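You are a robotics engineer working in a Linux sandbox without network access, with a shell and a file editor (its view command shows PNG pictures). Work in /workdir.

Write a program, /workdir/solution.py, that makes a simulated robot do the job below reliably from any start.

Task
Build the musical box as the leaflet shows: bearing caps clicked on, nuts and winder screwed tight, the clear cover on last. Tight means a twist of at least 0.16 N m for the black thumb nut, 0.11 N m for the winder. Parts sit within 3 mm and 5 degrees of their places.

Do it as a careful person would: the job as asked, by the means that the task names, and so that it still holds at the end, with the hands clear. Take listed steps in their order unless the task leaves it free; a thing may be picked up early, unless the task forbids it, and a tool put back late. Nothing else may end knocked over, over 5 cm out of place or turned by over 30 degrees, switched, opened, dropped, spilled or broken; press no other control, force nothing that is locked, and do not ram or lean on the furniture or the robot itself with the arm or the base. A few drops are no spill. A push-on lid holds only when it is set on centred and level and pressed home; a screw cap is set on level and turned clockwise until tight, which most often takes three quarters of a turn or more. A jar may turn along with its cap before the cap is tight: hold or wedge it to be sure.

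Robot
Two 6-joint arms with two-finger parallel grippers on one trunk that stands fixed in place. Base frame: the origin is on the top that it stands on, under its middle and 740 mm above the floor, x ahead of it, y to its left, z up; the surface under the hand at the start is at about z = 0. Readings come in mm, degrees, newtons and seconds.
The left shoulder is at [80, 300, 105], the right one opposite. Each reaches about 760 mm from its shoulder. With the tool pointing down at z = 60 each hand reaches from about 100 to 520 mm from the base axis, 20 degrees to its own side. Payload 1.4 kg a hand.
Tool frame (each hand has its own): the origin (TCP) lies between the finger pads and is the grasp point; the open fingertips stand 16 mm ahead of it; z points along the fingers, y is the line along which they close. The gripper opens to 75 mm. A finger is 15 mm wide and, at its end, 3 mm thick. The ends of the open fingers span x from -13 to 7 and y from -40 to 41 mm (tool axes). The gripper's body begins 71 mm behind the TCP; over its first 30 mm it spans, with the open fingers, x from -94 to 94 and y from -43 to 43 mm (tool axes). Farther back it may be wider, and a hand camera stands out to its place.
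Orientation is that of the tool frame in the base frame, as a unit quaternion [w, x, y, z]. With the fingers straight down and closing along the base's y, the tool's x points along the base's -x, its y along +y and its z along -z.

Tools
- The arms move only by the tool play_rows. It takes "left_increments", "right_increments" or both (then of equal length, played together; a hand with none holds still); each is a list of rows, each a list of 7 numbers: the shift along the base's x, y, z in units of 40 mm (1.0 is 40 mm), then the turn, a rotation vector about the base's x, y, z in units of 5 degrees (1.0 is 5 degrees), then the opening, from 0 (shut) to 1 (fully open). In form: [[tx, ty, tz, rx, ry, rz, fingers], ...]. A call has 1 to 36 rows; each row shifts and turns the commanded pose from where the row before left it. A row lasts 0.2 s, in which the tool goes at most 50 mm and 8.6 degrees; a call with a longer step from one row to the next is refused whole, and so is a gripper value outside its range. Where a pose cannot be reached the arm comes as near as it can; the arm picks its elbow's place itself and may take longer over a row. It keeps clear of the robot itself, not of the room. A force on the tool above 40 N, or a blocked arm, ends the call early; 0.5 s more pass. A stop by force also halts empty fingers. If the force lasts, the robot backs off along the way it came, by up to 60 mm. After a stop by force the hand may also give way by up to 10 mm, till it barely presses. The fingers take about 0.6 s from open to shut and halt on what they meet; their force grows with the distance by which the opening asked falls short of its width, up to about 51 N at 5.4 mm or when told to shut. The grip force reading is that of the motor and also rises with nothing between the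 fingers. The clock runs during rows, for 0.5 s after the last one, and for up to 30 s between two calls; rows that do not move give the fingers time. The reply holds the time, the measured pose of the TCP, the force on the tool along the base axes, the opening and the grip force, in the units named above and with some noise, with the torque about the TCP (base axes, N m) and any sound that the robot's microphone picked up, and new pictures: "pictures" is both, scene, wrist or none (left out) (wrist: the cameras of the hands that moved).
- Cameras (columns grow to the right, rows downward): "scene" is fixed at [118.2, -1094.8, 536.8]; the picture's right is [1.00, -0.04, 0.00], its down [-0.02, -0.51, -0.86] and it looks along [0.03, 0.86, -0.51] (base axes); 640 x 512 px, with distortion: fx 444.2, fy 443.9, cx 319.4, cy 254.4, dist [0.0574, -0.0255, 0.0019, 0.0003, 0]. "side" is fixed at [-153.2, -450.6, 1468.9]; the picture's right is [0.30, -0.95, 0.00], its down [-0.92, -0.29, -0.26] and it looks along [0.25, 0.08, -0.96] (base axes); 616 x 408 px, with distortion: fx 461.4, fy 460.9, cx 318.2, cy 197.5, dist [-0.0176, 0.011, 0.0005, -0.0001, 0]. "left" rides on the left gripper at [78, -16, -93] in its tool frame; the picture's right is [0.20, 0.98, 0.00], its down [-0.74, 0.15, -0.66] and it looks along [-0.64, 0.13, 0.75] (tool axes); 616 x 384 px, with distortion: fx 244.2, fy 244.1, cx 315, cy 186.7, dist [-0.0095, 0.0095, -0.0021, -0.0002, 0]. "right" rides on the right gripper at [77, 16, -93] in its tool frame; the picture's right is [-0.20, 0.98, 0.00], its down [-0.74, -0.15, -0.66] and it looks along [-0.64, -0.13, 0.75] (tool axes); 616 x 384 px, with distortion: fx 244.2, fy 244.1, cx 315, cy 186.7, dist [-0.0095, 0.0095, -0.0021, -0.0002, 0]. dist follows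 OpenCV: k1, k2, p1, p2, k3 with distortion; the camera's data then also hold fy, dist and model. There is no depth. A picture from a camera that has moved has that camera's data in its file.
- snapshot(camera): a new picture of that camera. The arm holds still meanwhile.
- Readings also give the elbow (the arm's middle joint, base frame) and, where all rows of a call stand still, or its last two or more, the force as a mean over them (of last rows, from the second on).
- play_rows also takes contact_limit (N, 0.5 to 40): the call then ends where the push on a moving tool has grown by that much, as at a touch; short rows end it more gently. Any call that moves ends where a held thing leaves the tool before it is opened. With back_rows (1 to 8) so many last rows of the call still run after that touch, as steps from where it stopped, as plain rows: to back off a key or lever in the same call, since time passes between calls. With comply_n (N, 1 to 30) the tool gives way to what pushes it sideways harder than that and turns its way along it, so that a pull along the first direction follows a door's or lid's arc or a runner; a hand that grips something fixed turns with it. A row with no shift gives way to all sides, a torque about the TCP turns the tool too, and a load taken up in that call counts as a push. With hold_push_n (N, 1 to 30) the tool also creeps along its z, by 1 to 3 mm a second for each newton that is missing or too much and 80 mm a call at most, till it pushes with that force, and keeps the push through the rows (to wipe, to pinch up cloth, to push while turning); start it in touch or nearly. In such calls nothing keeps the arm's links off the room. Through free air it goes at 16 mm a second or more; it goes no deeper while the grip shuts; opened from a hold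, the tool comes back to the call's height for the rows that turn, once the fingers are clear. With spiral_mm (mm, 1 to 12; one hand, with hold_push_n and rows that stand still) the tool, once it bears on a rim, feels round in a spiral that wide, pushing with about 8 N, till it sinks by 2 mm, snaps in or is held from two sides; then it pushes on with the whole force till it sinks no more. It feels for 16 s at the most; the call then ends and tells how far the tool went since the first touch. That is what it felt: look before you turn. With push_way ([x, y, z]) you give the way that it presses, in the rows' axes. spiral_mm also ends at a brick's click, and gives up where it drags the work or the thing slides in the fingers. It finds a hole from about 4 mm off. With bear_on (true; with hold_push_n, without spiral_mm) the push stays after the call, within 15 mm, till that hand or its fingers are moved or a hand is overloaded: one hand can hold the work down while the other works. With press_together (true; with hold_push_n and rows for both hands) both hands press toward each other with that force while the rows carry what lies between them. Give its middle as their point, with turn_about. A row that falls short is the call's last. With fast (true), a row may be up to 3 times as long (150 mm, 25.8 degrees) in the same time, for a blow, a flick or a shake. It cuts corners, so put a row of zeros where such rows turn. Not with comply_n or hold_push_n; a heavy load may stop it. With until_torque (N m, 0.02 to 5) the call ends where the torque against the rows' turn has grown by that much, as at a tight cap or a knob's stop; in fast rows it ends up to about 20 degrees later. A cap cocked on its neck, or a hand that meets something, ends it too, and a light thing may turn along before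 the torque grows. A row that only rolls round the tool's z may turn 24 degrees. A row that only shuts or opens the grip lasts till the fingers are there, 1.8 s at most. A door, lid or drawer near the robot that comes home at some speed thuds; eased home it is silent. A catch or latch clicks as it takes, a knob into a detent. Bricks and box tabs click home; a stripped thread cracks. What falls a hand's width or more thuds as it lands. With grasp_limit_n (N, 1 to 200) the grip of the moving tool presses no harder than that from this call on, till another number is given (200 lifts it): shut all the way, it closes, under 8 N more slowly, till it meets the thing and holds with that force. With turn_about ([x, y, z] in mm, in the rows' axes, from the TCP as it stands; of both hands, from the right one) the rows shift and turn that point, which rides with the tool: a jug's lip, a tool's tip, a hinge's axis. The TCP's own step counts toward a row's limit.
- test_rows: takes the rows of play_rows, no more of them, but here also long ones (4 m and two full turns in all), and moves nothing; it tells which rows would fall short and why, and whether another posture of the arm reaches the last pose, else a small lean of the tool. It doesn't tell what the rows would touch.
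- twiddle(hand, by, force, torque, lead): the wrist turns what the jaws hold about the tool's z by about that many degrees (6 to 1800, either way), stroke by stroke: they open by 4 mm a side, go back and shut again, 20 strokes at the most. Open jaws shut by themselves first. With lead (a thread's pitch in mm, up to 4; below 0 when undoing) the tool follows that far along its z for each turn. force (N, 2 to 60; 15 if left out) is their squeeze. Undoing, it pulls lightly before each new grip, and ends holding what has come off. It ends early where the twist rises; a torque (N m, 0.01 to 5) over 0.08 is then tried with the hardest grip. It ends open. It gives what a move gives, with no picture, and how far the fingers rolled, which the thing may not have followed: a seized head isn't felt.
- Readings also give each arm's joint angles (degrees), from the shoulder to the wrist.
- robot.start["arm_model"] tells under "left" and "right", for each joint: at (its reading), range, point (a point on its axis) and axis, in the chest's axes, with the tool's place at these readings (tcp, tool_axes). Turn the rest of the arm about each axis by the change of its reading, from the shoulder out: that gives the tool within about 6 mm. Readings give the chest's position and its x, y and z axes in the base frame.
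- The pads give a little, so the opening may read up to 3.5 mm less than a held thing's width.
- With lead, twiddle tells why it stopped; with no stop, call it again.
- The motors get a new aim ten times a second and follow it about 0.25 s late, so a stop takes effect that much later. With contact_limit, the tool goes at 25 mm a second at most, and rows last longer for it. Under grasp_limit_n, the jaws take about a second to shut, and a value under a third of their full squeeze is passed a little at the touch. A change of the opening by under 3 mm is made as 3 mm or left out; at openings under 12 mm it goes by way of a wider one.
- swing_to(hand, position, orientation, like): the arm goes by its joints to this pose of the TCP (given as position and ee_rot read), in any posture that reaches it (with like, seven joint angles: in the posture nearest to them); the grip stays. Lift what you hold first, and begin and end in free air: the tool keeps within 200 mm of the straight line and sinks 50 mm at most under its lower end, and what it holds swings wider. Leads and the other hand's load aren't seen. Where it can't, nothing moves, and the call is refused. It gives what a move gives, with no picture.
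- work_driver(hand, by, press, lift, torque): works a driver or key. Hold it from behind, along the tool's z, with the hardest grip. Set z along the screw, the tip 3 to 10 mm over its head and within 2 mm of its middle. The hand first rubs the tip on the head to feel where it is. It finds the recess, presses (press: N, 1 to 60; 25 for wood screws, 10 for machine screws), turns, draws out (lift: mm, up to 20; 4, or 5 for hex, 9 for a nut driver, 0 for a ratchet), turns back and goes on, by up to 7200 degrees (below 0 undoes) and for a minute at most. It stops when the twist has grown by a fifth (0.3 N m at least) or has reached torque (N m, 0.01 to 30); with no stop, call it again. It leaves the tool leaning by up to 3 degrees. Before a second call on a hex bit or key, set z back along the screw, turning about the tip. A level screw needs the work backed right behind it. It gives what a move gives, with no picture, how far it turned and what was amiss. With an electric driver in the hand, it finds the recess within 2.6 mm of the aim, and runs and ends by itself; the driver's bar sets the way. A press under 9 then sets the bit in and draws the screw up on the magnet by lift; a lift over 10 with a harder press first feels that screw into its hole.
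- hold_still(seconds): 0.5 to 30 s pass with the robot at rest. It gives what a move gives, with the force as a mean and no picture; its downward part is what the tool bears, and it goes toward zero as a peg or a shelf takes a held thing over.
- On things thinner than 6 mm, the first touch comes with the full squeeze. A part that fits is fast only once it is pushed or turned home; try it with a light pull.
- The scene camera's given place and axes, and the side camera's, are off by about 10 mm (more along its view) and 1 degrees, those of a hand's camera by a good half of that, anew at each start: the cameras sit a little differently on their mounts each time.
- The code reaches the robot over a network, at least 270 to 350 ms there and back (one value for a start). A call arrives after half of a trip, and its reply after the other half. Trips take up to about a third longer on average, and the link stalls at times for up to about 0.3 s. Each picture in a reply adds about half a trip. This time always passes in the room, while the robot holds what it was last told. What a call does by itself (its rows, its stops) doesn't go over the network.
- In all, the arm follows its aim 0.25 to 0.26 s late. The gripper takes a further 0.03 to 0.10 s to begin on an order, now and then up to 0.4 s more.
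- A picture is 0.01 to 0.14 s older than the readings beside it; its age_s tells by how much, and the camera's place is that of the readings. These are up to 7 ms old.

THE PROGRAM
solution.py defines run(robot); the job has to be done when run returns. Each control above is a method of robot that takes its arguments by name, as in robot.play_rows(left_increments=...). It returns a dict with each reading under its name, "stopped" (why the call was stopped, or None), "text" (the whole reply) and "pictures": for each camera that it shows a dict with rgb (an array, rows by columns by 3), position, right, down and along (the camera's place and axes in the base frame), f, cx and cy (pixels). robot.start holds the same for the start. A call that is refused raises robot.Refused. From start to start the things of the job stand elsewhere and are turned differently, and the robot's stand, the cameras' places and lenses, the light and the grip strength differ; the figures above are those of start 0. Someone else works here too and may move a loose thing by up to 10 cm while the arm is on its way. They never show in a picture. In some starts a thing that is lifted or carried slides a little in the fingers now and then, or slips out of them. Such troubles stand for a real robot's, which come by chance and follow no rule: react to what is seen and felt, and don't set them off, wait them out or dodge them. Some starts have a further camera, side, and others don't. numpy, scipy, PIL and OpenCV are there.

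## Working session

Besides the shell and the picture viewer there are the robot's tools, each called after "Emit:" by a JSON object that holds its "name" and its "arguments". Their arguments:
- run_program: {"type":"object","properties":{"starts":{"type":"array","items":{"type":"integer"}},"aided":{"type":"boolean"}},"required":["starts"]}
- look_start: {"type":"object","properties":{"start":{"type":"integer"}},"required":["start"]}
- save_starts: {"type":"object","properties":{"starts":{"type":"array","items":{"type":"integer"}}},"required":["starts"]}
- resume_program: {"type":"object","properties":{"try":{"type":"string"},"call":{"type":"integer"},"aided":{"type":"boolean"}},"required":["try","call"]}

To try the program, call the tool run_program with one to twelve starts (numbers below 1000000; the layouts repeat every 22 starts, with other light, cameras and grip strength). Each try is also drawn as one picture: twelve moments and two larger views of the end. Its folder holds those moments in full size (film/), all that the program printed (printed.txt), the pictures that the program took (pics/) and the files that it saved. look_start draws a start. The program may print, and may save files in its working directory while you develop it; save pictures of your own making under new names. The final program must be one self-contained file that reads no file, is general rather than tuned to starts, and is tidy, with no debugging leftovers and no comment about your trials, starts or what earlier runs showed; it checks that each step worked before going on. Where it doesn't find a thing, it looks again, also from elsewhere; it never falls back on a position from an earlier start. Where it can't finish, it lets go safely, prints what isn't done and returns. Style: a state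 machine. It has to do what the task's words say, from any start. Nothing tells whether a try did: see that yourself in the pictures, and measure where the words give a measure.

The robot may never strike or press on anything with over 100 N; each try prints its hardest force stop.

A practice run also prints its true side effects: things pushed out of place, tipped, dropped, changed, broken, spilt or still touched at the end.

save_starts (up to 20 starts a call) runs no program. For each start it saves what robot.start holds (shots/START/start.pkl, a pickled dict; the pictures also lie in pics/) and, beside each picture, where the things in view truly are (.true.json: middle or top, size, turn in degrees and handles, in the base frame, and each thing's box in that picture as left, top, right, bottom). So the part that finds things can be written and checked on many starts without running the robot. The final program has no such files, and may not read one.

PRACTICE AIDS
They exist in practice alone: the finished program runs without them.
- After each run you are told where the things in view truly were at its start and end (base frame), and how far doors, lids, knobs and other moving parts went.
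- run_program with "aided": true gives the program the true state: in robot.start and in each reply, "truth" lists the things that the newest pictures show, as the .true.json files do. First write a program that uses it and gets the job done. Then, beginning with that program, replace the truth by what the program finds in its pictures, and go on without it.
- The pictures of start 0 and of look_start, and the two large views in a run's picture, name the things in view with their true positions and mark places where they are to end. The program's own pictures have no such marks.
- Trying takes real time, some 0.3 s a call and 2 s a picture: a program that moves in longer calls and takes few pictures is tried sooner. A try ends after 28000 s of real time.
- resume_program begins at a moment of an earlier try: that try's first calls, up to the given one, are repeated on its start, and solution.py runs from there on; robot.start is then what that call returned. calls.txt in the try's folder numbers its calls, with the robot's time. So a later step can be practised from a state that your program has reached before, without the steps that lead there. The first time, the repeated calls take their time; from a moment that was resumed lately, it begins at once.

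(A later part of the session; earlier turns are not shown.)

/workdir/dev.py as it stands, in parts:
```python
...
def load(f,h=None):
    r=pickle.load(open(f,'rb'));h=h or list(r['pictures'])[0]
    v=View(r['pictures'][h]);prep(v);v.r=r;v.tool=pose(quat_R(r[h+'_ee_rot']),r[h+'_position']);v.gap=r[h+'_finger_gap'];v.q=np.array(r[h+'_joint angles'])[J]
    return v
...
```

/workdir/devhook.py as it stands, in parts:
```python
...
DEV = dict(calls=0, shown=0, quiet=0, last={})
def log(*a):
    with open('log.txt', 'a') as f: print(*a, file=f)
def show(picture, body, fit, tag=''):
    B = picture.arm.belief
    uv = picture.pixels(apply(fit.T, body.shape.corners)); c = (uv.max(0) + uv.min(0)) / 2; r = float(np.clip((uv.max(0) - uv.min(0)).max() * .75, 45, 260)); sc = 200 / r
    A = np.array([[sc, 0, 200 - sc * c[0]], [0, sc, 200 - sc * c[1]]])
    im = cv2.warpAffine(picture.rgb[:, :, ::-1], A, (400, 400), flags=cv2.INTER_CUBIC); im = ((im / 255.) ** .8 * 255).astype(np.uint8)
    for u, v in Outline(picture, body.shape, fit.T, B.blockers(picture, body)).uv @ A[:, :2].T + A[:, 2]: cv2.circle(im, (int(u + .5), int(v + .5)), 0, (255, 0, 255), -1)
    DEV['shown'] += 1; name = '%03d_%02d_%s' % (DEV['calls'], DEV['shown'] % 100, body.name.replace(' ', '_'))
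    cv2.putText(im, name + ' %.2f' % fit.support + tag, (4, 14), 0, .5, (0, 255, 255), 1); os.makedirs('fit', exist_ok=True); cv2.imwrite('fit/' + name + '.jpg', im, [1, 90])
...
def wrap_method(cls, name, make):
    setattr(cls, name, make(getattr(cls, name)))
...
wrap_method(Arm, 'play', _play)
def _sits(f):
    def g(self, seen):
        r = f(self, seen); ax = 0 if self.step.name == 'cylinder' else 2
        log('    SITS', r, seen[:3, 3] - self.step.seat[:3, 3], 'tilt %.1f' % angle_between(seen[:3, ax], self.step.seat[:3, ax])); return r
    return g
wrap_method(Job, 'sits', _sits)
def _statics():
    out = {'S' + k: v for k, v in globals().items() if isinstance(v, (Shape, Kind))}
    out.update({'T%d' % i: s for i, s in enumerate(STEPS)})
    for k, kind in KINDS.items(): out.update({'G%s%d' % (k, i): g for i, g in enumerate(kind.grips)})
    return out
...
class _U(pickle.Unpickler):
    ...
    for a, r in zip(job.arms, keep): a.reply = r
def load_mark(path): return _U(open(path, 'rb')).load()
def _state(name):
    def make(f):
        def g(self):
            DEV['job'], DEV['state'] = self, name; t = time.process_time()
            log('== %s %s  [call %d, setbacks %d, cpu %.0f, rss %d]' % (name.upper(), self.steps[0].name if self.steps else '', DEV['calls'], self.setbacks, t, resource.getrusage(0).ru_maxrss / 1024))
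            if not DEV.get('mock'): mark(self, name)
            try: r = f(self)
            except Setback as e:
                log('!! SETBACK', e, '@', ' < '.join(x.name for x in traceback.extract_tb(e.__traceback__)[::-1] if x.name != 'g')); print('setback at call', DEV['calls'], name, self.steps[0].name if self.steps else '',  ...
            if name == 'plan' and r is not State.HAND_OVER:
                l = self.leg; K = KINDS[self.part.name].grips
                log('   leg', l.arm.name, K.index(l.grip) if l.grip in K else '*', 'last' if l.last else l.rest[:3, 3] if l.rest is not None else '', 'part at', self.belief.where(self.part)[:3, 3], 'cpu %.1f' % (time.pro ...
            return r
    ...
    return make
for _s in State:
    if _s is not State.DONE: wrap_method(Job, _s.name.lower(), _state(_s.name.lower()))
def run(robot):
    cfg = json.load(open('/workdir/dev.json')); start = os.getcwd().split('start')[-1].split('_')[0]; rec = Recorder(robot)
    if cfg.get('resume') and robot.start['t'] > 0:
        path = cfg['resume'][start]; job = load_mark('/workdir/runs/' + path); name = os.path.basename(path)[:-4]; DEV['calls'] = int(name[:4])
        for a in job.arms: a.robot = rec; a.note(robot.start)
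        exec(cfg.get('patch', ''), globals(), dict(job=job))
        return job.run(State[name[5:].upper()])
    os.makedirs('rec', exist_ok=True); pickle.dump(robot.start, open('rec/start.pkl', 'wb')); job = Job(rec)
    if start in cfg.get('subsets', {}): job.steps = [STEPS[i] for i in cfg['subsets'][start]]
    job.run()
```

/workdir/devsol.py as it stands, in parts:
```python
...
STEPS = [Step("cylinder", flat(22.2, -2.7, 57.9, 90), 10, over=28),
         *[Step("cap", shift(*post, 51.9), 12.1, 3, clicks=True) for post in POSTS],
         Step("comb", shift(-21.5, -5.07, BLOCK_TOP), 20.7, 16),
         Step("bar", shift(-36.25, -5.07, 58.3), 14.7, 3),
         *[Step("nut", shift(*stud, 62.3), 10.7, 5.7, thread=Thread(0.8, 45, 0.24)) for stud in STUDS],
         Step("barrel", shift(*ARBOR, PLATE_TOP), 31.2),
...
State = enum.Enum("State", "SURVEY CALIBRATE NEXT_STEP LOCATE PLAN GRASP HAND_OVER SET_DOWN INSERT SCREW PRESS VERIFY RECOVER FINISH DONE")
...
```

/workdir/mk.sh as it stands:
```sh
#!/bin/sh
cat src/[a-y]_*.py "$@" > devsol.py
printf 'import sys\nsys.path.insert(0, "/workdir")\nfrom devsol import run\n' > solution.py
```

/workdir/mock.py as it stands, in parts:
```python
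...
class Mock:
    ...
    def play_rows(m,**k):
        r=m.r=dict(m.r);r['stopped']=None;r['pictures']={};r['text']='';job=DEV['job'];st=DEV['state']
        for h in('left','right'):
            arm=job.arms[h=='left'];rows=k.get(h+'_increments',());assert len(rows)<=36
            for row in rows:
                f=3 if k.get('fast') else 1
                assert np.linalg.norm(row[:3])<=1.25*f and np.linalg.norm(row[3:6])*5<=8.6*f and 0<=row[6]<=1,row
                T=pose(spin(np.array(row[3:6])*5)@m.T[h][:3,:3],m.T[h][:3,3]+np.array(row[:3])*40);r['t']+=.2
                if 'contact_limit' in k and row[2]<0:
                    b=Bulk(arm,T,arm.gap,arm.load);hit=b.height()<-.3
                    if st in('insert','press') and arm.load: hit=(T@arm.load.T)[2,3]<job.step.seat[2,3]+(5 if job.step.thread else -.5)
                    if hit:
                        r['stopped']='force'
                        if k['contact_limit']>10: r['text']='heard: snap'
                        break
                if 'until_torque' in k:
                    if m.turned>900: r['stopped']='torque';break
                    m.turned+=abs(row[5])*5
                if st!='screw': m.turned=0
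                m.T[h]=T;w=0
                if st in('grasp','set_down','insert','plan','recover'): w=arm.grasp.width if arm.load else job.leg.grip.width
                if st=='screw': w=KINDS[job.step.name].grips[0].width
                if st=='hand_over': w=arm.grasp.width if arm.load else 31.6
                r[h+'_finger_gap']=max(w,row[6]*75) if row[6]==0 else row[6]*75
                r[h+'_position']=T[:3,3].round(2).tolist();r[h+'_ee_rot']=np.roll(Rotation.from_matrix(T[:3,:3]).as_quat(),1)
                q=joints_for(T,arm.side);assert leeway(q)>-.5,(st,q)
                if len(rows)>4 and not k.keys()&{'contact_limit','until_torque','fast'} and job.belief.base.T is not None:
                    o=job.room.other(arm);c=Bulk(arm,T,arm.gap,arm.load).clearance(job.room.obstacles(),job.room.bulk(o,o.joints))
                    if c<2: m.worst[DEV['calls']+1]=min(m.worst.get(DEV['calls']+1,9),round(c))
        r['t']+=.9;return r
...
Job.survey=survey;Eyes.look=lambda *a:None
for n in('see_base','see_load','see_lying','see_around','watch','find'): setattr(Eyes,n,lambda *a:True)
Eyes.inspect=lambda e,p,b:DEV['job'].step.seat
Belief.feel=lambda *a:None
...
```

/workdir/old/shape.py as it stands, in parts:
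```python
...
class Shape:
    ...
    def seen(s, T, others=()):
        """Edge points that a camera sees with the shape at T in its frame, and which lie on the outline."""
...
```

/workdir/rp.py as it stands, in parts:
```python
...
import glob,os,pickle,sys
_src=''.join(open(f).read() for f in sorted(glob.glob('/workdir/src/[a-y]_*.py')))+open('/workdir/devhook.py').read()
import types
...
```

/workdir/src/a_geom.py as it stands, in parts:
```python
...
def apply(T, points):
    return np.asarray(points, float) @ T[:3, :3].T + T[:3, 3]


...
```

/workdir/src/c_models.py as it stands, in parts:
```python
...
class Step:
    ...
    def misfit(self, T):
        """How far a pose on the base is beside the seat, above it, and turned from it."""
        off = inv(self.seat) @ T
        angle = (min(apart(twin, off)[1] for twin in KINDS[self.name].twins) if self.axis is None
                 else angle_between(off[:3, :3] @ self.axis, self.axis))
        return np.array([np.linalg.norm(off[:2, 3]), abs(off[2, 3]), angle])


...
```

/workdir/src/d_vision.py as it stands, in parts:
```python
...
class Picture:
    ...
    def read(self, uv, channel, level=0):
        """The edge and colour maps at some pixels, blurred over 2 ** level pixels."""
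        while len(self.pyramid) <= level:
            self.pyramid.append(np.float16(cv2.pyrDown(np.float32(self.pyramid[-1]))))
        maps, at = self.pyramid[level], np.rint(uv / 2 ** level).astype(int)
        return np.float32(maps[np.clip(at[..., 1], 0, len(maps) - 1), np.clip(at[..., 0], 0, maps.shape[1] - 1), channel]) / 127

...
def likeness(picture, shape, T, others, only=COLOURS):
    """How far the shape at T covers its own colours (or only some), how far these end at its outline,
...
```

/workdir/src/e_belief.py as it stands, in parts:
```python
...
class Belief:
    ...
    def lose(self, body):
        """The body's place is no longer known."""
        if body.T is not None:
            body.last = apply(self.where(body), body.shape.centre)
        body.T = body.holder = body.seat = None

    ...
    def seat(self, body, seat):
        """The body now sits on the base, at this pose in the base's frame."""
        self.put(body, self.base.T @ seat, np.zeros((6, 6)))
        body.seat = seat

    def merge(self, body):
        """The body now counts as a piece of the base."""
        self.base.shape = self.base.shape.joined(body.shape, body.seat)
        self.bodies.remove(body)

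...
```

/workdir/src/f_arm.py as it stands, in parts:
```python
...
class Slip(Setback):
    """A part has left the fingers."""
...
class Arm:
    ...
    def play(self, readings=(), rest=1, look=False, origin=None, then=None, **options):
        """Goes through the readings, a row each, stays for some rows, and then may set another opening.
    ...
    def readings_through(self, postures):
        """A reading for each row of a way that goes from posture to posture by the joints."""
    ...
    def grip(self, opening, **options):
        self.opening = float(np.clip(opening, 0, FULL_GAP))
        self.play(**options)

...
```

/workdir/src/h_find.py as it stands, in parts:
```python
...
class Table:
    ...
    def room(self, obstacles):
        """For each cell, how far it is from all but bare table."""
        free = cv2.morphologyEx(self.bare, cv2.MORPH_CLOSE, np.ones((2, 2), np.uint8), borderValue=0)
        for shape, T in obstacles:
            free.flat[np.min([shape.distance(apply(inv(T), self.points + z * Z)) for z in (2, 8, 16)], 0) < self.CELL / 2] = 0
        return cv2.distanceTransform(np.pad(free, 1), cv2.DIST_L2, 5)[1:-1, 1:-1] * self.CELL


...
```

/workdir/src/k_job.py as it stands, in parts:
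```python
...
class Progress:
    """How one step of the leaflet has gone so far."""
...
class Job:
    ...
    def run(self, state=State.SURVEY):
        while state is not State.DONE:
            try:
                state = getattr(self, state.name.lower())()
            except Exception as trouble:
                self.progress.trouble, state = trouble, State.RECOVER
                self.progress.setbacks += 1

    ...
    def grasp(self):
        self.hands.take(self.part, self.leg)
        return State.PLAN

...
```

```bash
cd /workdir && cat src/h_find.py
```

```text
# ---------------------------------------------------------------- finding things

SIGHT = 430.0


class Stencil:
    """Points inside a thing as it lies, by their colours, and points just beside it: a quick test of many places."""

    def __init__(self, shape, colours, rest, yaws, step):
        self.rest, self.yaws, self.step, self.radius = rest, yaws, step, shape.radius
        self.thin, count = "wire" in colours, 48 if shape.radius > 100 else 22
        random, corners = np.random.default_rng(0), apply(rest, shape.corners)
        self.top = corners[:, 2].max()
        heights = np.linspace(0, self.top, 12)[:, None]
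        inside = {colour: [] for colour in colours}
        for k, solid in enumerate(shape.solids):
            if shape.colours[k] in inside:
                points = random.uniform(solid.min(0), np.minimum(solid.max(0), (999, 999, 100)), (4000, 3))
                points = points[shape.distances(points)[:, k] < 0][:math.ceil(6 * np.prod(np.sort(np.ptp(solid, axis=0))[1:]) / step ** 2)]
                above = shape.distances((points[:, None] + heights[1:] * rest[2, :3]).reshape(-1, 3))[:, :len(shape.solids)] < 0
                inside[shape.colours[k]].extend(points[~np.delete(above, k, 1).reshape(len(points), -1).any(1)])
        self.inside = {channel_of(colour): apply(rest, random.permutation(points)[:count]) for colour, points in inside.items()}
        self.middle = np.vstack(list(self.inside.values()))[:, 2].mean()
        points = random.uniform(corners.min(0) - 3 * step, corners.max(0) + 3 * step, (900, 3)) * (1, 1, 0)
        gaps = shape.distance(apply(inv(rest), points[:, None] + heights * Z).reshape(-1, 3)).reshape(900, 12).min(1) / step - self.thin
        self.beside = points[(gaps > 0.7) & (gaps < 2)][:count]

    def best(self, picture, camera, clear, region):
        """The likeliest poses in a picture, with their scores.

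        clear marks the pixels that show nothing known; region tells which places come into question."""
        view, eye = inv(camera), camera[:3, 3]
        along = np.arange(-SIGHT, SIGHT, self.step)
        places = np.stack(np.meshgrid(along + eye[0], along + eye[1], [0.0]), -1).reshape(-1, 3)
        places = places[(np.linalg.norm(places - eye, axis=1) < SIGHT + self.radius / 2) & region(places)]
        middles = apply(view, places + self.middle * Z)
        places, uv = (v[middles[:, 2] > 30] for v in (places, picture.pixels(middles)))
        level, wide = (int(np.clip(math.log2(size / 2), 0, 6)) for size in (self.step * (1 + 2 * self.thin), self.radius))
        tint = np.max([picture.read(uv, channel, wide) for channel in self.inside], 0)
        places = places[picture.inside(uv, -self.radius) & (tint > 0.03 - 0.02 * self.thin)]

        def share(points, channels, unseen, gain=1):
            uv = picture.pixels(apply(view, points))
            at = np.clip(np.rint(uv).astype(int), 0, (picture.width - 1, picture.height - 1))
            shown = picture.inside(uv, 0) & clear[at[..., 1], at[..., 0]]
            value = np.minimum(1, gain * np.max([picture.read(uv, channel, level) for channel in channels], 0))
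            return np.where(shown, value, 0.3 * unseen).sum(1) / np.where(shown, 1, 0.3).sum(1)

        score, yaws, gain = np.zeros(len(places)), np.zeros(len(places)), 4 if self.thin else 1
        for yaw in self.yaws:
            R = about(2, yaw)
            own = np.prod([share(places[:, None] + points @ R.T, [channel], 0, gain) for channel, points in self.inside.items()], 0)
            own **= 1 / len(self.inside)
            index = np.nonzero(own > np.maximum(score, 0.1))[0]
            beside = places[index, None] + self.beside @ R.T
            beside[..., 2] = self.top * ((places[index] - eye) @ R @ self.beside.T > 0)
            own = own[index] * (1 - share(beside, self.inside, 0.5, gain)) * (0.4 + 0.6 * share(beside, [channel_of("table")], 0.5))
            better = own > score[index]
            score[index[better]], yaws[index[better]] = own[better], yaw
        found = []
        while len(found) < 4 and score.max(initial=0) > 0.05:
            i = np.argmax(score)
            found.append((float(score[i]), flat(*places[i], yaws[i]) @ self.rest))
            score[np.linalg.norm(places - places[i], axis=1) < min(self.radius, 60)] = 0
        return found


class Looks:
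    """How to find one kind of thing.

    alike are turns at which it looks much the same from afar, heights tells how unsure its height is, least is the merit it needs."""

    def __init__(self, shape, colours, rests, yaws, step, alike=(), heights=0.0, least=0.25):
        self.shape, self.step, self.alike, self.least = shape, step, (0, *alike), least
        self.spread = variance(60, 60, *((heights, 1.5, 1.5) if heights else (0.3, 0.3, 0.3)), 7)
        self.stencils = [Stencil(shape, colours, rest, yaws, step) for rest in rests]


UPRIGHT = [np.eye(4)]
LOOKS = {"base": Looks(BASE, ["walnut", "brass"], UPRIGHT, range(0, 180, 10), 12, [180]),
         "leaflet": Looks(LEAFLET, ["steel"], UPRIGHT, range(-60, 61, 10), 16, least=0.15),
         "cover": Looks(COVER, ["wire"], UPRIGHT, range(0, 180, 6), 8, least=0.17),
         "comb": Looks(COMB, ["steel"], [shift(z=10)], range(0, 180, 15), 8, [180], 7),
         "bar": Looks(BAR, ["copper"], [shift(z=10)], range(0, 180, 10), 6, [], 7),
         "cylinder": Looks(CYLINDER, ["brass"], [shift(z=17.5)], range(0, 180, 10), 7, [180], 2.5),
         "barrel": Looks(BARREL, ["blue"], UPRIGHT, [0], 4),
         "comb rest": Looks(COMB_REST, ["pine"], UPRIGHT, range(0, 90, 10), 7, [90], least=0.17),
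         "cylinder rest": Looks(CYLINDER_REST, ["pine"], UPRIGHT, range(0, 180, 10), 7, least=0.2),
         "brake": Looks(BRAKE, ["red", "brass"], UPRIGHT, range(0, 180, 15), 3, least=0.2),
         "wheel": Looks(WHEEL, ["white"], UPRIGHT, [0], 3),
         "nut": Looks(NUT, ["black"], UPRIGHT, [0], 3),
         "winder": Looks(WINDER, ["steel"], [WINDER_LYING], range(0, 360, 24), 3, [120, 240]),
         "cap": Looks(CAP, ["steel"], [CAP_LYING], range(0, 360, 20), 2.5)}


def lying_at(camera, seen, shape, like):
    """The pose that lies as the pose like does, in the line of sight and the turn of a shape seen by a camera."""
    T, eye = camera @ seen, camera[:3, 3]
    R = about(2, spin_of(T[:3, :3] @ like[:3, :3].T)[2]) @ like[:3, :3]
    anchor = shape.centre * (shape.radius < 100)
    ray = apply(T, anchor) - eye
    return pose(R, eye + ray * (apply(like, anchor)[2] - eye[2]) / ray[2] - R @ anchor)


def coincide(shape, T, other, place):
    """Whether two placed shapes claim the same spot."""
    distance = np.linalg.norm(apply(T, shape.centre) - apply(place, other.centre))
    return distance < (shape.radius if shape is other else 10) or separation(shape, T, other, place) < -5


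class Finder:
    """Looks for things in pictures and enters them in the belief."""

    def __init__(self, belief):
        self.belief = belief

    def rate(self, body, picture, T):
        """Settles a guess on a picture. Returns its merit and the pose."""
        looks, best = LOOKS[body.name], (0.0, T)
        for pinned in (0.6 * looks.step, 0.3 * looks.step):
            self.belief.put(body, T, looks.spread)
            fit = self.belief.measure(picture, body, pinned)
            T, merit = lying_at(self.belief.camera(picture), fit.T, body.shape, T), fit.merit(on_table=True)
            best = (merit, T) if merit > best[0] else best
            if not 0.04 < merit < 0.4:
                break
        body.T = None
        return best

    def enter(self, body, T, first, pictures, merit):
        """Enters a body that was found in one picture, unless something else is there, and measures it in the others."""
        belief = self.belief
        if merit < LOOKS[body.name].least or any(other.holder is None and coincide(body.shape, T, other.shape, belief.where(other))
                                                 for other in belief.placed()):
            return
        belief.put(body, T, LOOKS[body.name].spread)
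        for picture in sorted(pictures, key=lambda picture: np.abs(picture.joints - first.joints).max()):
            if body.name != "leaflet" and np.linalg.norm(belief.camera(picture)[:3, 3] - body.T[:3, 3]) < SIGHT + body.shape.radius:
                fit = belief.measure(picture, body, 1.0 if picture is first else None)
                if fit.merit(on_table=True) > 0.6 * merit:
                    belief.learn(fit)

    def try_at(self, body, T, pictures):
        """Looks for a body at one pose."""
        views = sorted(((inv(self.belief.camera(picture)) @ T, picture) for picture in pictures), key=lambda view: np.linalg.norm(view[0][:3, 3]))
        rated = [(*self.rate(body, picture, T), picture) for seen, picture in views[:4] if Outline(picture, body.shape, seen, ()).share > 0.4]
        if rated:
            merit, T, picture = max(rated, key=lambda entry: entry[0])
            self.enter(body, T, picture, pictures, merit)

    def find(self, bodies, pictures, region):
        """Looks for those of the bodies whose places aren't known. The best fit takes a place first."""
        missing, rated = [body for body in bodies if body.T is None], []
        clear = [self.belief.unexplained(picture) for picture in pictures] if missing else []
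        for body in {body.name: body for body in missing}.values():
            looks, count = LOOKS[body.name], sum(other.name == body.name for other in missing)
            guesses = [(score, picture, T) for picture, mask in zip(pictures, clear) for stencil in looks.stencils
                       for score, T in stencil.best(picture, self.belief.camera(picture), mask, region)]
            good, sure, tries = [], [], 6 + 4 * count
            for _, picture, guess in sorted(guesses, key=lambda guess: -guess[0]):
                middle = apply(guess, body.shape.centre)
                if tries and len(sure) < count and all(np.linalg.norm(middle - place) > body.shape.radius for place in sure):
                    turned = [shift(*middle) @ turn(2, angle) @ shift(*-middle) @ guess for angle in looks.alike]
                    fits, tries = [(*self.rate(body, picture, T), body.name, picture) for T in turned], tries - 1
                    rated += fits
                    if max(fit[0] for fit in fits) > looks.least + 0.15:
                        (sure if any(np.linalg.norm(middle - place) < body.shape.radius for place in good) else good).append(middle)
        for merit, T, name, picture in sorted(rated, key=lambda entry: -entry[0]):
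            body = next((body for body in missing if body.name == name and body.T is None), None)
            if body is not None:
                self.enter(body, T, picture, pictures, merit)


class Table:
    """Where the table top has been seen bare."""

    CELL, CORNER, CELLS = 8.0, np.array([-100.0, -760.0]), (90, 150)

    def __init__(self, belief):
        self.belief, self.bare = belief, np.zeros(self.CELLS, np.uint8)
        self.points = np.c_[np.indices(self.CELLS).reshape(2, -1).T * self.CELL + self.CORNER, np.zeros(self.bare.size)]

    def note(self, picture):
        points = apply(inv(self.belief.camera(picture)), self.points)
        uv = picture.pixels(points)
        shown = np.nonzero((points[:, 2] > 30) & (np.linalg.norm(points, axis=1) < SIGHT) & picture.inside(uv))[0]
        self.bare.flat[shown[picture.read(uv[shown], channel_of("table")) > 0.6]] = 1

    def at(self, grid, points):
        index = np.clip(np.rint((points[..., :2] - self.CORNER) / self.CELL).astype(int), 0, np.subtract(self.CELLS, 1))
        return grid[index[..., 0], index[..., 1]]

    def holds(self, points):
        """Which of the points lie over the table."""
        broad, top = cv2.morphologyEx(self.bare, cv2.MORPH_OPEN, np.ones((5, 5), np.uint8)), np.zeros_like(self.bare)
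        if broad.any():
            cv2.fillConvexPoly(top, cv2.convexHull(cv2.findNonZero(broad)), 1)
        return self.at(cv2.dilate(top, np.ones((3, 3), np.uint8)), points) > 0

    def room(self, obstacles):
        """For each cell, how far it is from all but bare table."""
        free = cv2.morphologyEx(self.bare, cv2.MORPH_CLOSE, np.ones((2, 2), np.uint8), borderValue=0)
        for shape, T in obstacles:
            free.flat[np.min([shape.distance(apply(inv(T), self.points + z * Z)) for z in (2, 8, 16)], 0) < self.CELL / 2] = 0
        return cv2.distanceTransform(np.pad(free, 1), cv2.DIST_L2, 5)[1:-1, 1:-1] * self.CELL


# ---------------------------------------------------------------- seeking a part that may lie anyhow

TELLTALES = {"cylinder": "black", "cap": "steel", "comb": "steel", "bar": "copper", "nut": "black", "barrel": "blue",
             "winder": "steel", "brake": "red", "wheel": "white", "cover": "white"}
VIEW_ERROR = variance(0.5, 0.5, 0.5, 0.3, 0.3, 0.3)


def voxels(low, high, step):
    return np.stack(np.meshgrid(*(np.arange(a, b, step) for a, b in zip(low, high)), indexing="ij"), -1)


class Clues:
    """Where a picture shows a lost part's colours, and where nothing known accounts for them."""

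    def __init__(self, room, picture, body):
        self.picture, self.view, self.others = picture, inv(room.belief.camera(picture)), room.belief.blockers(picture, body)
        rays = picture.rays(np.moveaxis(np.mgrid[:picture.height:2, :picture.width:2][::-1], 0, -1))
        depth, solid = np.full(len(rays), np.inf, np.float32), np.zeros(len(rays), int)
        for k, (shape, T) in enumerate(self.others + [(shape, self.view @ T) for shape, T in room.fixtures], 1):
            covered = np.flatnonzero(picture.silhouette(shape, T, whole=True)[::2, ::2])
            for at in np.array_split(covered, 1 + len(covered) // 2000):
                depths = depths_along(rays[at], shape, T, glass=True)
                solid[at] = np.where(depths.min(1) < depth[at], 100 * k + depths.argmin(1), solid[at])
                depth[at] = np.minimum(depths.min(1), depth[at])
        self.depth, self.shown, self.news = self.spread_out(depth, cv2.erode), {}, {}
        for colour in set(body.shape.colours) - {""}:
            shown, usual = np.float32(picture.colour[..., COLOURS.index(colour)] / 127), np.zeros_like(depth)
            for k in np.unique(solid[solid > 0]):
                usual[solid == k] = np.percentile(shown[::2, ::2].flat[solid == k], 85)
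            self.shown[colour], self.news[colour] = shown, np.maximum(0, shown - self.spread_out(usual, cv2.dilate))

    def spread_out(self, coarse, how):
        coarse = how(coarse.reshape(self.picture.rgb[::2, ::2].shape[:2]), np.ones((3, 3), np.uint8))
        return cv2.resize(coarse, self.picture.rgb.shape[1::-1], interpolation=cv2.INTER_NEAREST)

    def of(self, T):
        return self.picture, self.view @ T, self.others

    def project(self, points):
        """Which of some points show, their pixels, and the pixels to a mm there."""
        seen = apply(self.view, points)
        uv = self.picture.pixels(seen)
        index = np.nonzero((seen[:, 2] > 40) & (seen[:, 2] < SIGHT) & self.picture.inside(uv, 2))[0]
        at = np.rint(uv[index]).astype(int)
        bare = seen[index, 2] < self.depth[at[:, 1], at[:, 0]] + 2
        return index[bare], at[bare], self.picture.K[0, 0] / seen[index[bare], 2]


def box_sums(image, at, half):
    """The sums and areas of an image's squares round some pixels."""
    (x0, y0), (x1, y1) = (np.clip(np.rint(at + 0.5 + side * (half[:, None] + 0.5)).astype(int), 0, image.shape[::-1]).T for side in (-1, 1))
    sums = cv2.integral(image)
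    return np.array([sums[y1, x1] - sums[y0, x1] - sums[y1, x0] + sums[y0, x0], (x1 - x0) * (y1 - y0)])


class Seeker:
    """Finds one part from the clues of several pictures, on whatever it has come to lie and whichever way up."""

    def __init__(self, room, body):
        self.room, self.body, self.shape, self.kind = room, body, body.shape, KINDS[body.name]
        self.random, self.colour = np.random.default_rng(0), TELLTALES[body.name]
        points = self.shape.points
        self.outline = self.random.permutation(points[self.shape.colours[self.shape.owner] != ""])[:90]
        self.telltale = points[self.shape.colours[self.shape.owner] == self.colour]
        extents = np.sort(np.ptp(self.telltale, axis=0))
        self.inner, self.outer = max(3.0, 0.25 * extents[1]), 0.65 * np.linalg.norm(extents)

    def spot(self, clues, points, passed=()):
        """The one of some points at which the pictures agree best on a new patch of the telltale colour; or None.

        It is not near any of the passed ones."""
        total, count, least = np.zeros(len(points)), np.zeros(len(points)), np.ones(len(points))
        for clue in clues:
            index, at, scale = clue.project(points)
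            middle, near, far = (box_sums(clue.news[self.colour], at, size * scale) for size in (self.inner, self.outer, 1.5 * self.outer))
            total[index] += middle[0] / middle[1] - (far[0] - near[0]) / (far[1] - near[1] + 1)
            least[index] = np.minimum(least[index], np.divide(*box_sums(clue.shown[self.colour], at, self.inner * scale)))
            count[index] += 1
        score = total / (count + 1) * np.minimum(1, least / 0.35)
        for place in passed:
            score[np.linalg.norm(points - place, axis=1) < self.outer + 10] = 0
        best = np.nonzero(score > max(0.06, 0.3 * score.max()))[0]
        height = self.room.distance(points[best], self.body)
        score = score[best] * (height > 0) * np.exp(-np.maximum(0, height / np.linalg.norm(self.telltale, axis=1).max() - 0.5))
        return points[best[np.argmax(score)]] if score.max(initial=0) > 0.06 else None

    def occupancy(self, clues, points, step):
        """How much each point looks filled by the part in all pictures that show it, -1 to 1."""
        total, count, least = np.zeros(len(points)), np.zeros(len(points)), np.ones(len(points))
        for clue in clues:
            index, at, scale = clue.project(points)
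            size = 1 + 2 * math.ceil(0.4 * step * np.median(np.r_[scale, 1]))
            image = np.max(list(clue.news.values()), 0) + np.max(list(clue.shown.values()), 0) - 1
            value = cv2.blur(cv2.dilate(image, np.ones((size, size), np.uint8)), (size, size))[at[:, 1], at[:, 0]]
            total[index], count[index], least[index] = total[index] + value, count[index] + 1, np.minimum(least[index], value)
        field = (total + least * count) / (2 * count + 0.5)
        free = field > -0.3
        field[free] = np.minimum(field[free], 1 + 2 * self.room.distance(points[free], self.body) / step)
        return np.maximum(field, -1)

    def guesses(self, clues, point):
        """Poses in which the part fills what the pictures leave for it at a point: some for each way to lie, flat or tilted."""
        radius, random, found = self.shape.radius, self.random, []
        step, corner = max(1.2, radius / 16), point - 2 * radius
        grid = voxels(corner, point + 2 * radius, step)
        field = self.occupancy(clues, grid.reshape(-1, 3), step).reshape(grid.shape[:3])
        outline, telltale = self.outline - self.shape.centre, self.telltale - self.shape.centre

        def rate(R, middle):
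            index = np.rint((outline @ np.swapaxes(R, 1, 2) + (middle - corner)[:, None]) / step).astype(int)
            return field[tuple(np.clip(index, 0, np.subtract(field.shape, 1)).T)].mean(0) - 0.1 * (middle[:, 2] - point[2]) / radius

        for lie, tilt in itertools.product(self.kind.lies, (0, 1)):
            R = spin(random.normal(0, 25 * tilt, (4000, 3))) @ spin(random.uniform(0, 360, (4000, 1)) * Z) @ lie[:3, :3]
            inward = telltale.mean(0) + random.random((4000, 1)) * (random.choice(telltale, 4000) - telltale.mean(0))
            middle = point - np.einsum("kij,kj->ki", R, inward) + random.normal(0, 2, (4000, 3))
            best = np.argsort(-rate(R, middle))[:200]
            R, middle = R[best], middle[best]
            scores = rate(R, middle)
            for size in np.geomspace(2.5, 0.4, 50) * step:
                turned = spin(random.normal(0, 60 * size / radius, (200, 3)) * (tilt, tilt, 1)) @ R
                moved = middle + random.normal(0, 0.7 * size, (200, 3))
                new = rate(turned, moved)
                R[new > scores], middle[new > scores], scores = turned[new > scores], moved[new > scores], np.maximum(scores, new)
            poses = [(scores[i], pose(R[i], middle[i] - R[i] @ self.shape.centre)) for i in np.argsort(-scores)]
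            for _ in range(4):
                found += poses[:1]
                poses = [(score, T) for score, T in poses if self.unlike(T, found[-1][1]) > 0.3 * radius]
        found.sort(key=lambda entry: -entry[0])
        return [T for score, T in found if score > found[0][0] - 0.35]

    def unlike(self, a, b):
        """How many mm the part's points are apart in two poses, in its nearest twin turn."""
        points, twins = np.c_[self.outline[:20], np.ones(20)].T, self.kind.twins
        return np.linalg.norm((a @ twins - b) @ points, axis=1).mean(1).min()

    def lying_flat(self, T):
        """The pose near T in which the part lies flat on what is under it, or None."""
        ups = np.array([(T @ twin)[:3, :3] @ lie[2, :3] for twin in self.kind.twins for lie in self.kind.lies])
        up, middle = ups[np.argmax(ups[:, 2])], apply(T, self.shape.centre)
        level = shift(*middle) @ pose(spin(np.degrees(np.cross(up, Z)))) @ shift(*-middle) @ T
        points = apply(level, self.shape.probes)
        level = raised(level, (self.room.ground(points + 3 * Z, self.body) - points[:, 2]).max())
        return level if up[2] > 0.97 and self.unlike(T, level) < 2.5 else None

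    def rate(self, clues, guess):
        """Settles a guess on the pictures. Returns its merit, the pose, and whether that is a flat one."""
        size = max(1.5, self.shape.radius / 16)
        spread = variance(*[size] * 3, *[75 * size / self.shape.radius] * 3)
        move, fits = settle(self.shape, spread, VIEW_ERROR, *[clue.of(guess) for clue in clues])
        T, merits = guess @ twist(move), sorted(fit.merit() for fit in fits if fit.share > 0.15)
        level, merit = self.lying_flat(T), sum(merits) / (len(merits) + 0.3)
        if level is not None:
            return merit, level, True
        points = apply(T, self.shape.probes)
        gaps = self.room.distance(points, self.body)
        leans = (gaps[gaps < points[:, 2] - 0.01] < 3).any()
        return merit * (0.9 if leans else 0.7) * (0.6 + 0.4 * math.exp(-(gaps.min() / 3) ** 2)), T, False

    def enter(self, clues, point):
        """Enters the part in the belief if it lies at a point. Tells if it does."""
        merit, T, level = max((self.rate(clues, guess) for guess in self.guesses(clues, point)), key=lambda entry: entry[0])
        if merit > 0.55 * LOOKS[self.body.name].least:
            self.room.belief.put(self.body, T, variance(1, 1, 0.3, 0.3, 0.3, 3) if level else variance(1, 1, 1, 3, 3, 3))
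        return self.body.T is not None
```

```bash
cd /workdir && cat src/j_hands.py
```

```text
# ---------------------------------------------------------------- handling

TOUCH, CLICK_FORCES, SNUG = 5.0, (14, 25, 37), 0.08


class Hands:
    """What the two arms can do with the parts. aim is the arm and the tool's pose of the latest attempt."""

    def __init__(self, belief, eyes, room):
        self.belief, self.eyes, self.room, self.aim, self.hindered = belief, eyes, room, None, False

    def move(self, arm, posture, **options):
        arm.follow(self.room.way(arm, posture), **options)

    def park(self, arm):
        if np.abs(arm.joints - PARKED).max() > 5:
            self.move(arm, PARKED, rest=0)

    def travel(self, arm, T, alone=True):
        """Takes the tool to T through free air. Returns the picture from there."""
        if alone:
            self.park(self.room.other(arm))
        posture = self.belief.reading_for(arm, T)
        if leeway(posture) < 1:
            raise Setback("the arm does not reach there")
        self.move(arm, posture, look=True)
        return self.eyes.look(arm)

    def look_at(self, point, place, body, earlier):
        """One more picture of a point of a body, from elsewhere than the earlier ones, if it can by the arm that is at work."""
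        eyes = [self.belief.camera(picture)[:3, 3] for picture in earlier]
        for arm in sorted(self.room.arms, key=lambda arm: -np.abs(arm.joints - PARKED).max()):
            T = self.room.viewpoint(arm, point, place, 0, eyes, body)
            if T is not None:
                self.aim = (arm, T)
                return self.travel(arm, T)
        return None

    def creep(self, arm, T):
        """Takes the tool straight on to T, where nothing should be in the way. Returns the picture from there."""
        arm.glide(T, 5, contact_limit=TOUCH + 3, look=True)
        return self.eyes.look(arm)

    def lift(self, arm, height=HOVER):
        arm.glide(raised(arm.tool, height), look=True)
        return self.eyes.look(arm)

    @staticmethod
    def align(arm, T, tolerance):
        """Works the joints' friction off, till the pads are in line with T."""
        for _ in range(3):
            if np.linalg.norm(apply(inv(T) @ arm.tool, PAD)[:2] - PAD[:2]) > tolerance:
                arm.probe(T, 5, contact_limit=3 * TOUCH)

    def close_on(self, arm, body, leg):
        """Shuts the fingers; they draw the body into their middle, and leave it its other offsets."""
        off = twist_of(inv(arm.tool) @ self.belief.where(body) @ leg.twin @ leg.grip.tool)
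        arm.grip(0)
        if not arm.holds(leg.grip.width):
            raise Setback("the fingers did not close on it")
        self.belief.put(body, twist(off * (1, 0, 1, 0, 1, 0)) @ inv(leg.grip.tool), IN_HAND, arm)
        arm.load, arm.grasp = body, leg.grip

    @staticmethod
    def let_go(arm, by=7.0):
        arm.load = None
        arm.grip(arm.gap + by, rest=2)

    def take(self, body, leg):
        arm, eyes = leg.arm, self.eyes

        def at(height):
            T = body.T @ leg.twin @ leg.grip.tool
            return shift(*height * way_out(T)) @ T

        self.aim, arm.opening = (arm, at(0)), leg.grip.opening
        picture = self.travel(arm, at(HOVER))
        self.belief.loosen(body, ON_TABLE)
        eyes.watch(picture, body)
        eyes.see_around(picture, apply(at(0), PAD), 70, body)
        if Bulk(arm, at(0), arm.opening).clearance(self.room.obstacles(body)) < self.room.margin - 1.5:
            raise Setback("there is no room for the fingers")
        tips = apply(at(0), fingertips(arm.opening))
        floor = tips[:, 2].min()
        above = min(HOVER - 8, apply(body.T, body.shape.corners)[:, 2].max() + 5 - floor)
        arm.glide(at(above), look=True)
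        eyes.watch(eyes.look(arm), body)
        try:
            self.align(arm, at(above - 1), 1.2)
            if floor < 4.5 and not self.room.ground(tips, body).any():
                self.feel_table(arm, at(-floor - 7))
                eyes.watch(eyes.look(arm), body)
            if arm.probe(at(0), 5, contact_limit=TOUCH) and arm.tool[2, 3] > at(2.5)[2, 3]:
                raise Setback("the fingers met something on their way down")
            self.close_on(arm, body, leg)
        except Setback:
            self.belief.lose(body)
            raise
        eyes.see_load(self.lift(arm, HOVER if floor < 25 else 1.5 * HOVER), body)

    def feel_table(self, arm, T):
        touched = arm.probe(T, 4, contact_limit=TOUCH, look=True)
        tip = lowest(arm.tool, fingertips(arm.gap))
        if touched and tip[2] > 5:
            raise Setback("the fingers met something on their way down")
        if touched:
            self.belief.feel(arm, tip, 0)

    def set_down(self, body, leg):
        """Puts the held body on the table. If it touches too early at two places running, it hangs lower than is believed."""
        arm, belief = body.holder, self.belief

        def at(height):
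            return raised(leg.release @ inv(body.T), height)

        self.aim = (arm, at(0))
        if self.eyes.see_load(self.travel(arm, at(20)), body) and not self.hindered:
            arm.glide(at(4), 10)
        arm.probe(at(-8), 2, contact_limit=TOUCH - 1)
        off = belief.where(body)[:3, 3] - leg.release[:3, 3]
        self.hindered = off[2] > 3 and not self.hindered
        if self.hindered:
            raise Setback("something is in the way of putting it down")
        belief.put(body, shift(*off[:2]) @ leg.rest, ON_TABLE)
        self.let_go(arm, 11)
        self.eyes.watch(self.lift(arm), body)

    def hand_over(self, body, leg):
        giver, taker, belief = body.holder, leg.arm, self.belief

        def at(back):
            return belief.where(body) @ leg.twin @ leg.grip.tool @ shift(z=-back)

        self.aim = (giver, leg.release @ inv(body.T))
        self.eyes.see_load(self.travel(*self.aim), body)
        taker.opening = leg.grip.opening
        picture = self.travel(taker, at(STAND_OFF), alone=False)
        held = body.T
        try:
            belief.loosen(body, variance(*[1.5] * 6))
            self.eyes.see_lying(picture, body)
            self.eyes.see_lying(self.creep(taker, at(18)), body)
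            self.align(taker, at(16), 0.8)
            taker.glide(at(0), 4, contact_limit=TOUCH)
            self.close_on(taker, body, leg)
        except Setback:
            belief.put(body, held, IN_HAND, giver)
            taker.grip(leg.grip.opening)
            taker.glide(taker.tool @ shift(z=-STAND_OFF))
            raise
        self.let_go(giver)
        giver.glide(giver.tool @ shift(z=-STAND_OFF))
        self.park(giver)
        self.eyes.see_load(self.eyes.look(taker), body)

    def insert(self, body, step, leg):
        """Brings the held body down into its place and lets it go there."""
        arm, belief, eyes = body.holder, self.belief, self.eyes
        seat = inv(belief.base.T) @ leg.rest

        def at(height, x=0.0, y=step.beside):
            return belief.base.T @ shift(x, y, height) @ seat @ inv(body.T)

        def off():
            return (inv(belief.base.T) @ belief.where(body) - seat)[:3, 3]

        def room_at(height):
            return Bulk(arm, at(height), arm.gap + 5).clearance(self.room.obstacles(), least=2)

        def check(picture):
            return np.array([eyes.see_load(picture, body), eyes.see_base(picture)])

        def sink(height):
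            """Goes straight down. Tells if the part was caught before that height."""
            return arm.probe(raised(arm.tool, height - off()[2]), 2.5, contact_limit=TOUCH + 1) and off()[2] > max(height + 2.2, enough)

        self.aim, enough = (arm, at(step.drop)), step.drop + 2.6
        belief.loosen(belief.base, NUDGED)
        seen = check(self.travel(arm, at(step.over)))
        if room_at(step.drop) < self.room.margin - 2.5:
            raise Setback("the hand has no room there")
        self.align(arm, at(step.over - 1), 1.2)
        load_seen, base_seen = seen | check(self.creep(arm, at(step.entry + 5)))
        if not load_seen:
            arm.grasp = Grip(arm.grasp.tool, arm.grasp.width, fitting=False)
        if not (load_seen and base_seen):
            raise Setback("the way into its place is not to be seen")
        bottom = next((height for height in np.arange(step.drop) if room_at(height) > 0.5), step.drop)
        bottom = bottom if bottom > 6 else -3
        inside = max(bottom, step.entry - 5)
        self.align(arm, at(step.entry + 3), 0.5)
        caught = arm.probe(at(inside), 2, contact_limit=TOUCH + 1) and off()[2] > inside + 2.2
        for x, width in ((1.5, 4), (-1.5, 4), (3, 6), (-3, 8)):
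            if caught and step.clicks:
                arm.glide(at(step.entry + 3, x), 4)
                self.align(arm, at(step.entry + 2, x), 0.6)
            elif caught:
                arm.play(rest=2, hold_push_n=TOUCH + 1, spiral_mm=width, push_way=[0, 0, -1])
            caught = off()[2] > max(bottom, 0) + 1.5 and sink(bottom)
            if not caught:
                break
        if off()[2] > enough or np.linalg.norm(off()[:2]) > (2.6 if step.clicks else 5):
            raise Setback("it does not go in")
        if step.clicks:
            self.push_home(arm, step)
            if not arm.clicks and not arm.probe(at(step.entry + 5), 2, contact_limit=2 * TOUCH):
                raise Setback("it does not click")
        elif step.beside:
            arm.probe(at(off()[2], y=-step.beside), 1, contact_limit=2 * TOUCH)
        belief.seat(body, raised(seat, off()[2]) if step.thread else seat)
        self.let_go(arm)

    @staticmethod
    def push_home(arm, step):
        """Pushes down, and harder and harder on a part that has yet to click."""
        for force in CLICK_FORCES if step.clicks else (2 * TOUCH,):
            if not (step.clicks and arm.clicks):
                arm.probe(raised(arm.tool, -step.drop - 8 - force / 2), 2, contact_limit=force)

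    def press(self, body, step):
        """Presses a part that stands proud down with the fingertips."""
        leg = next(picks(self.room, body, KINDS[body.name].twins, KINDS[body.name].presses), None)
        if leg is None:
            raise Setback("no hand can press it down")
        arm = leg.arm

        def at(height):
            return raised(self.belief.where(body) @ leg.twin @ leg.grip.tool, height)

        self.aim, arm.opening, arm.clicks = (arm, at(0)), leg.grip.opening, 0
        self.eyes.see_base(self.travel(arm, at(HOVER)))
        arm.glide(at(8))
        self.align(arm, at(7), 0.8)
        arm.probe(at(-3), 2, contact_limit=TOUCH)
        self.push_home(arm, step)
        return arm

    def screw(self, body, step):
        """Turns a part down its thread, stroke by stroke, till two slow strokes in a row meet its full twist."""
        belief, thread = self.belief, step.thread
        arm, grip, low, high = self.room.stroke(body, belief.base.T @ step.seat)
        height, yaw = body.seat[2, 3] - step.seat[2, 3], bearing(body.seat[:, 0])

        def at(turned, above):
            return raised(belief.base.T @ step.seat @ turn(2, turned) @ grip.tool, above)

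        def swing(start, end, per_row, sinking):
            yaws = np.linspace(start, end, math.ceil(abs(end - start) / per_row + 1e-6) + 1)[1:]
            return [arm.reading_for(at(y, height - sinking * (0.5 + (start - y) / 360 * thread.pitch))) for y in yaws]

        yaw = high - (high - yaw) % thread.period
        self.aim, arm.opening = (arm, at(yaw, height)), grip.opening
        self.eyes.see_base(self.travel(arm, at(yaw, height + HOVER)))
        self.eyes.see_base(self.creep(arm, at(yaw, height + 13)))
        self.align(arm, at(yaw, height + 12), 0.8)
        arm.glide(at(yaw, height), 5, contact_limit=TOUCH)
        arm.grip(0)
        origin, stops = None, 0
        for _ in range(30):
            if not arm.holds(grip.width):
                raise Setback("the fingers did not close on it")
            stroke = swing(yaw, max(low, yaw - 80), 2.5, True) if stops else swing(yaw, low, 7.5, True)
            stopped = arm.play(stroke, origin=origin, until_torque=thread.torque if stops else SNUG, then=grip.opening)
            reached = high + 20 - (high + 20 - bearing((inv(at(0, 0) @ inv(grip.tool)) @ arm.tool @ inv(grip.tool))[:, 0])) % 360
            height = max(-0.5, height - (yaw - reached) / 360 * thread.pitch)
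            body.seat, stops = raised(step.seat @ turn(2, reached), height), stops + 1 if stopped else 0
            if stopped:
                arm.grip(grip.opening)
                if "torque" not in stopped:
                    raise Setback("the hand met something while turning it")
            if stops == 3:
                return arm
            yaw = high - (high - reached) % thread.period
            back = swing(reached, yaw, 22, False)
            if arm.play(back, 2, origin=None if stopped else stroke[-1], then=0, fast=True):
                raise Setback("the hand met something while turning back")
            origin = back[-1]
        raise Setback("it does not get tight")

    def back_off(self, arm):
        """Gets an arm clear after a setback; it keeps its load, and lets go of anything else."""
        if arm.load is None and arm.opening == 0 and arm.gap > 1.5:
            self.let_go(arm, 12)
        if arm.tool[2, 3] < 125 or Bulk(arm, arm.tool, arm.gap, arm.load).clearance(self.room.obstacles()) < 15:
            arm.probe(raised(arm.tool, HOVER), 8)
        elif arm.load is not None:
            arm.play()
```

```bash
cd /workdir && cat > /tmp/d1.py <<'EOF'
s=open('/workdir/devhook.py').read()
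def sub(a,b):
    global s
    assert s.count(a)==1,(s.count(a),a); s=s.replace(a,b)
sub(s[s.index("def _sits(f):"):s.index("def _statics():")],'''def _judge(f):
    def g(self, seen):
        st = self.step; r = f(self, seen)
        log('    JUDGE', r.name, seen[:3, 3] - st.seat[:3, 3], 'misfit', st.misfit(seen)); return r
    return g
wrap_method(Job, 'judge', _judge)
def _settle(f):
    def g(shape, spread, error, *views):
        move, fits = f(shape, spread, error, *views)
        if DEV.get('state') == 'verify':
            log('    insp', move, [(round(x.support, 2), round(x.share, 2), round(likeness(x.picture, shape, x.T, x.others)[0], 2)) for x in fits])
            show(fits[-1].picture, DEV['job'].part, fits[-1], ' insp')
        return move, fits
    return g
settle = _settle(settle)
def _spot(f):
    def g(self, clues, points, passed=()):
        t = time.process_time(); r = f(self, clues, points, passed); log('    spot', r, len(clues), 'pics %.1f s' % (time.process_time() - t)); return r
    return g
wrap_method(Seeker, 'spot', _spot)
def _srate(f):
    def g(self, clues, guess):
        r = f(self, clues, guess); DEV.setdefault('rated', []).append(r); return r
    return g
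wrap_method(Seeker, 'rate', _srate)
def _senter(f):
    def g(self, clues, point):
        DEV['rated'] = []; t = time.process_time(); r = f(self, clues, point); R = sorted(DEV['rated'], key=lambda e: -e[0])
        log('    SEEK', r, '%d guesses %.0f s' % (len(R), time.process_time() - t))
        for m, T, lv in R[:4]: log('        %.2f' % m, lv, apply(T, self.shape.centre), 'up', T[2, :3])
        for c in clues: show(c.picture, self.body, type('F', (), dict(T=c.view @ R[0][1], support=R[0][0])), ' seek')
        return r
    return g
wrap_method(Seeker, 'enter', _senter)
def _follow(f):
    """Fault injection: opens the fingers part way along a carry."""
    def g(self, postures, **k):
        job = DEV.get('job'); faults = DEV.get('faults', [])
        if job and self.load is not None and faults and STEPS.index(job.step) == faults[0][0] and DEV['state'] in faults[0][2:] + ['insert']:
            share = faults.pop(0)[1]; rs = self.readings_through(postures); n = max(1, round(share * len(rs)))
            self.play(rs[:n], rest=0); body, self.load = self.load, None
            self.grip(self.gap + 12, rest=0, ) if False else self.grip(self.gap + 12); self.belief.lose(body); log('** INJECTED DROP at', body.last); self.grip(0)
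            raise Slip('injected')
        return f(self, postures, **k)
    return g
wrap_method(Arm, 'follow', _follow)
''')
sub("self.grip(self.gap + 12, rest=0, ) if False else ","")
sub("self.setbacks","self.progress.setbacks")
sub("""            if name == 'plan' and r is not State.HAND_OVER:
""","""            except Exception as e:
                log('!! ERROR', traceback.format_exc()); print('ERROR at call', DEV['calls'], name, repr(e))
                if DEV.get('mock'): traceback.print_exc(); sys.exit()
                raise
            if name == 'plan':
""")
sub("log('   leg', l.arm.name,","log('   leg', r.name, l.arm.name,")
sub("for _s in State:","""def _wrap_states():
    pass
for _s in State:""".replace("def _wrap_states():\n    pass\n",""))
sub("    if cfg.get('resume') and","    DEV['faults'] = cfg.get('faults', {}).get(start, [])\n    if cfg.get('resume') and")
sub("def load_mark(path): return _U(open(path, 'rb')).load()","""def load_mark(path):
    job = _U(open(path, 'rb')).load()
    if not hasattr(job, 'progress'):
        job.progress = Progress(); job.calibrated = True; job.hands.hindered = False; job.eyes.misses = 0
        for b in job.belief.bodies: b.last = None
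        for b in [b for b in job.belief.bodies if b.seat is not None and b is not job.part]: job.belief.merge(b)
        job.room.trunk = job.room.fixtures[:3]; job.room.margin = 1.0
    return job""")
open('/workdir/devhook.py','w').write(s)
s=open('/workdir/mock.py').read()
sub("Eyes.inspect=lambda e,p,b:","Eyes.inspect=lambda e,p,b,v:")
sub("'see_around','watch','find'","'see_around','watch','find'")
sub("w=arm.grasp.width if arm.load else 31.6","w=arm.grasp.width if arm.load else job.leg.grip.width")
open('/workdir/mock.py','w').write(s)
EOF
python /tmp/d1.py && ./mk.sh devhook.py && time python mock.py 0; cat hz.py | head -40
```

```text
The musical box is built.
0 calls 315 t 677 cpu 56 tight {} tests 43
exec(open('dv.py').read())
from truth import things
NAMES={'pinned cylinder':'cylinder','steel comb':'comb','copper clamp bar':'bar','spring barrel':'barrel','governor wheel':'wheel','air brake':'brake','clear cover':'cover','bearing cap':'cap','black thumb nut':'nut','winder':'winder'}
BY={0:-160,5:-160,7:-160,8:-160,19:-160,2:40,11:40,20:40,10:90,21:90,14:-60}
SURV=[0,1,2,3,4,5,9,10,13,14,20,21]
def true_pose(t):
    k=NAMES[t['name']];x,y,z=t['centre'];yaw=t['yaw'];f=t['foot_top_z'][0]
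    if k=='cap': return flat(x,y,0,yaw+90)@CAP_LYING
    if k=='winder': return flat(x,y,0,yaw)@WINDER_LYING
    if k=="cylinder": return flat(x,y,z,yaw+180)@turn(1,-1.7 if z<16 else 0)
    if k in('comb','bar','cover'): return flat(x,y,f,yaw+90)
    return flat(x,y,0,yaw)
def true_base(s): s%=22;return flat(225 if s in(13,21) else 275,BY.get(s,140),0,0)
def true_parts(s):
    out=[]
    for t in things(s):
        if t['name'] in NAMES:
            k=NAMES[t['name']];T=true_pose(t)
            if not any(a==k and np.linalg.norm(b[:3,3]-T[:3,3])<14 for a,b in out): out.append((k,T))
    return out
def start_of(s):
    d=f'runs/008_start{s}/'
    return rd(f'shots/{s}/start.pkl'),[rd(f) for f in sorted(glob.glob(d+'right_survey*.pkl'))]
real	0m58.513s
user	1m4.562s
sys	0m0.822s
```

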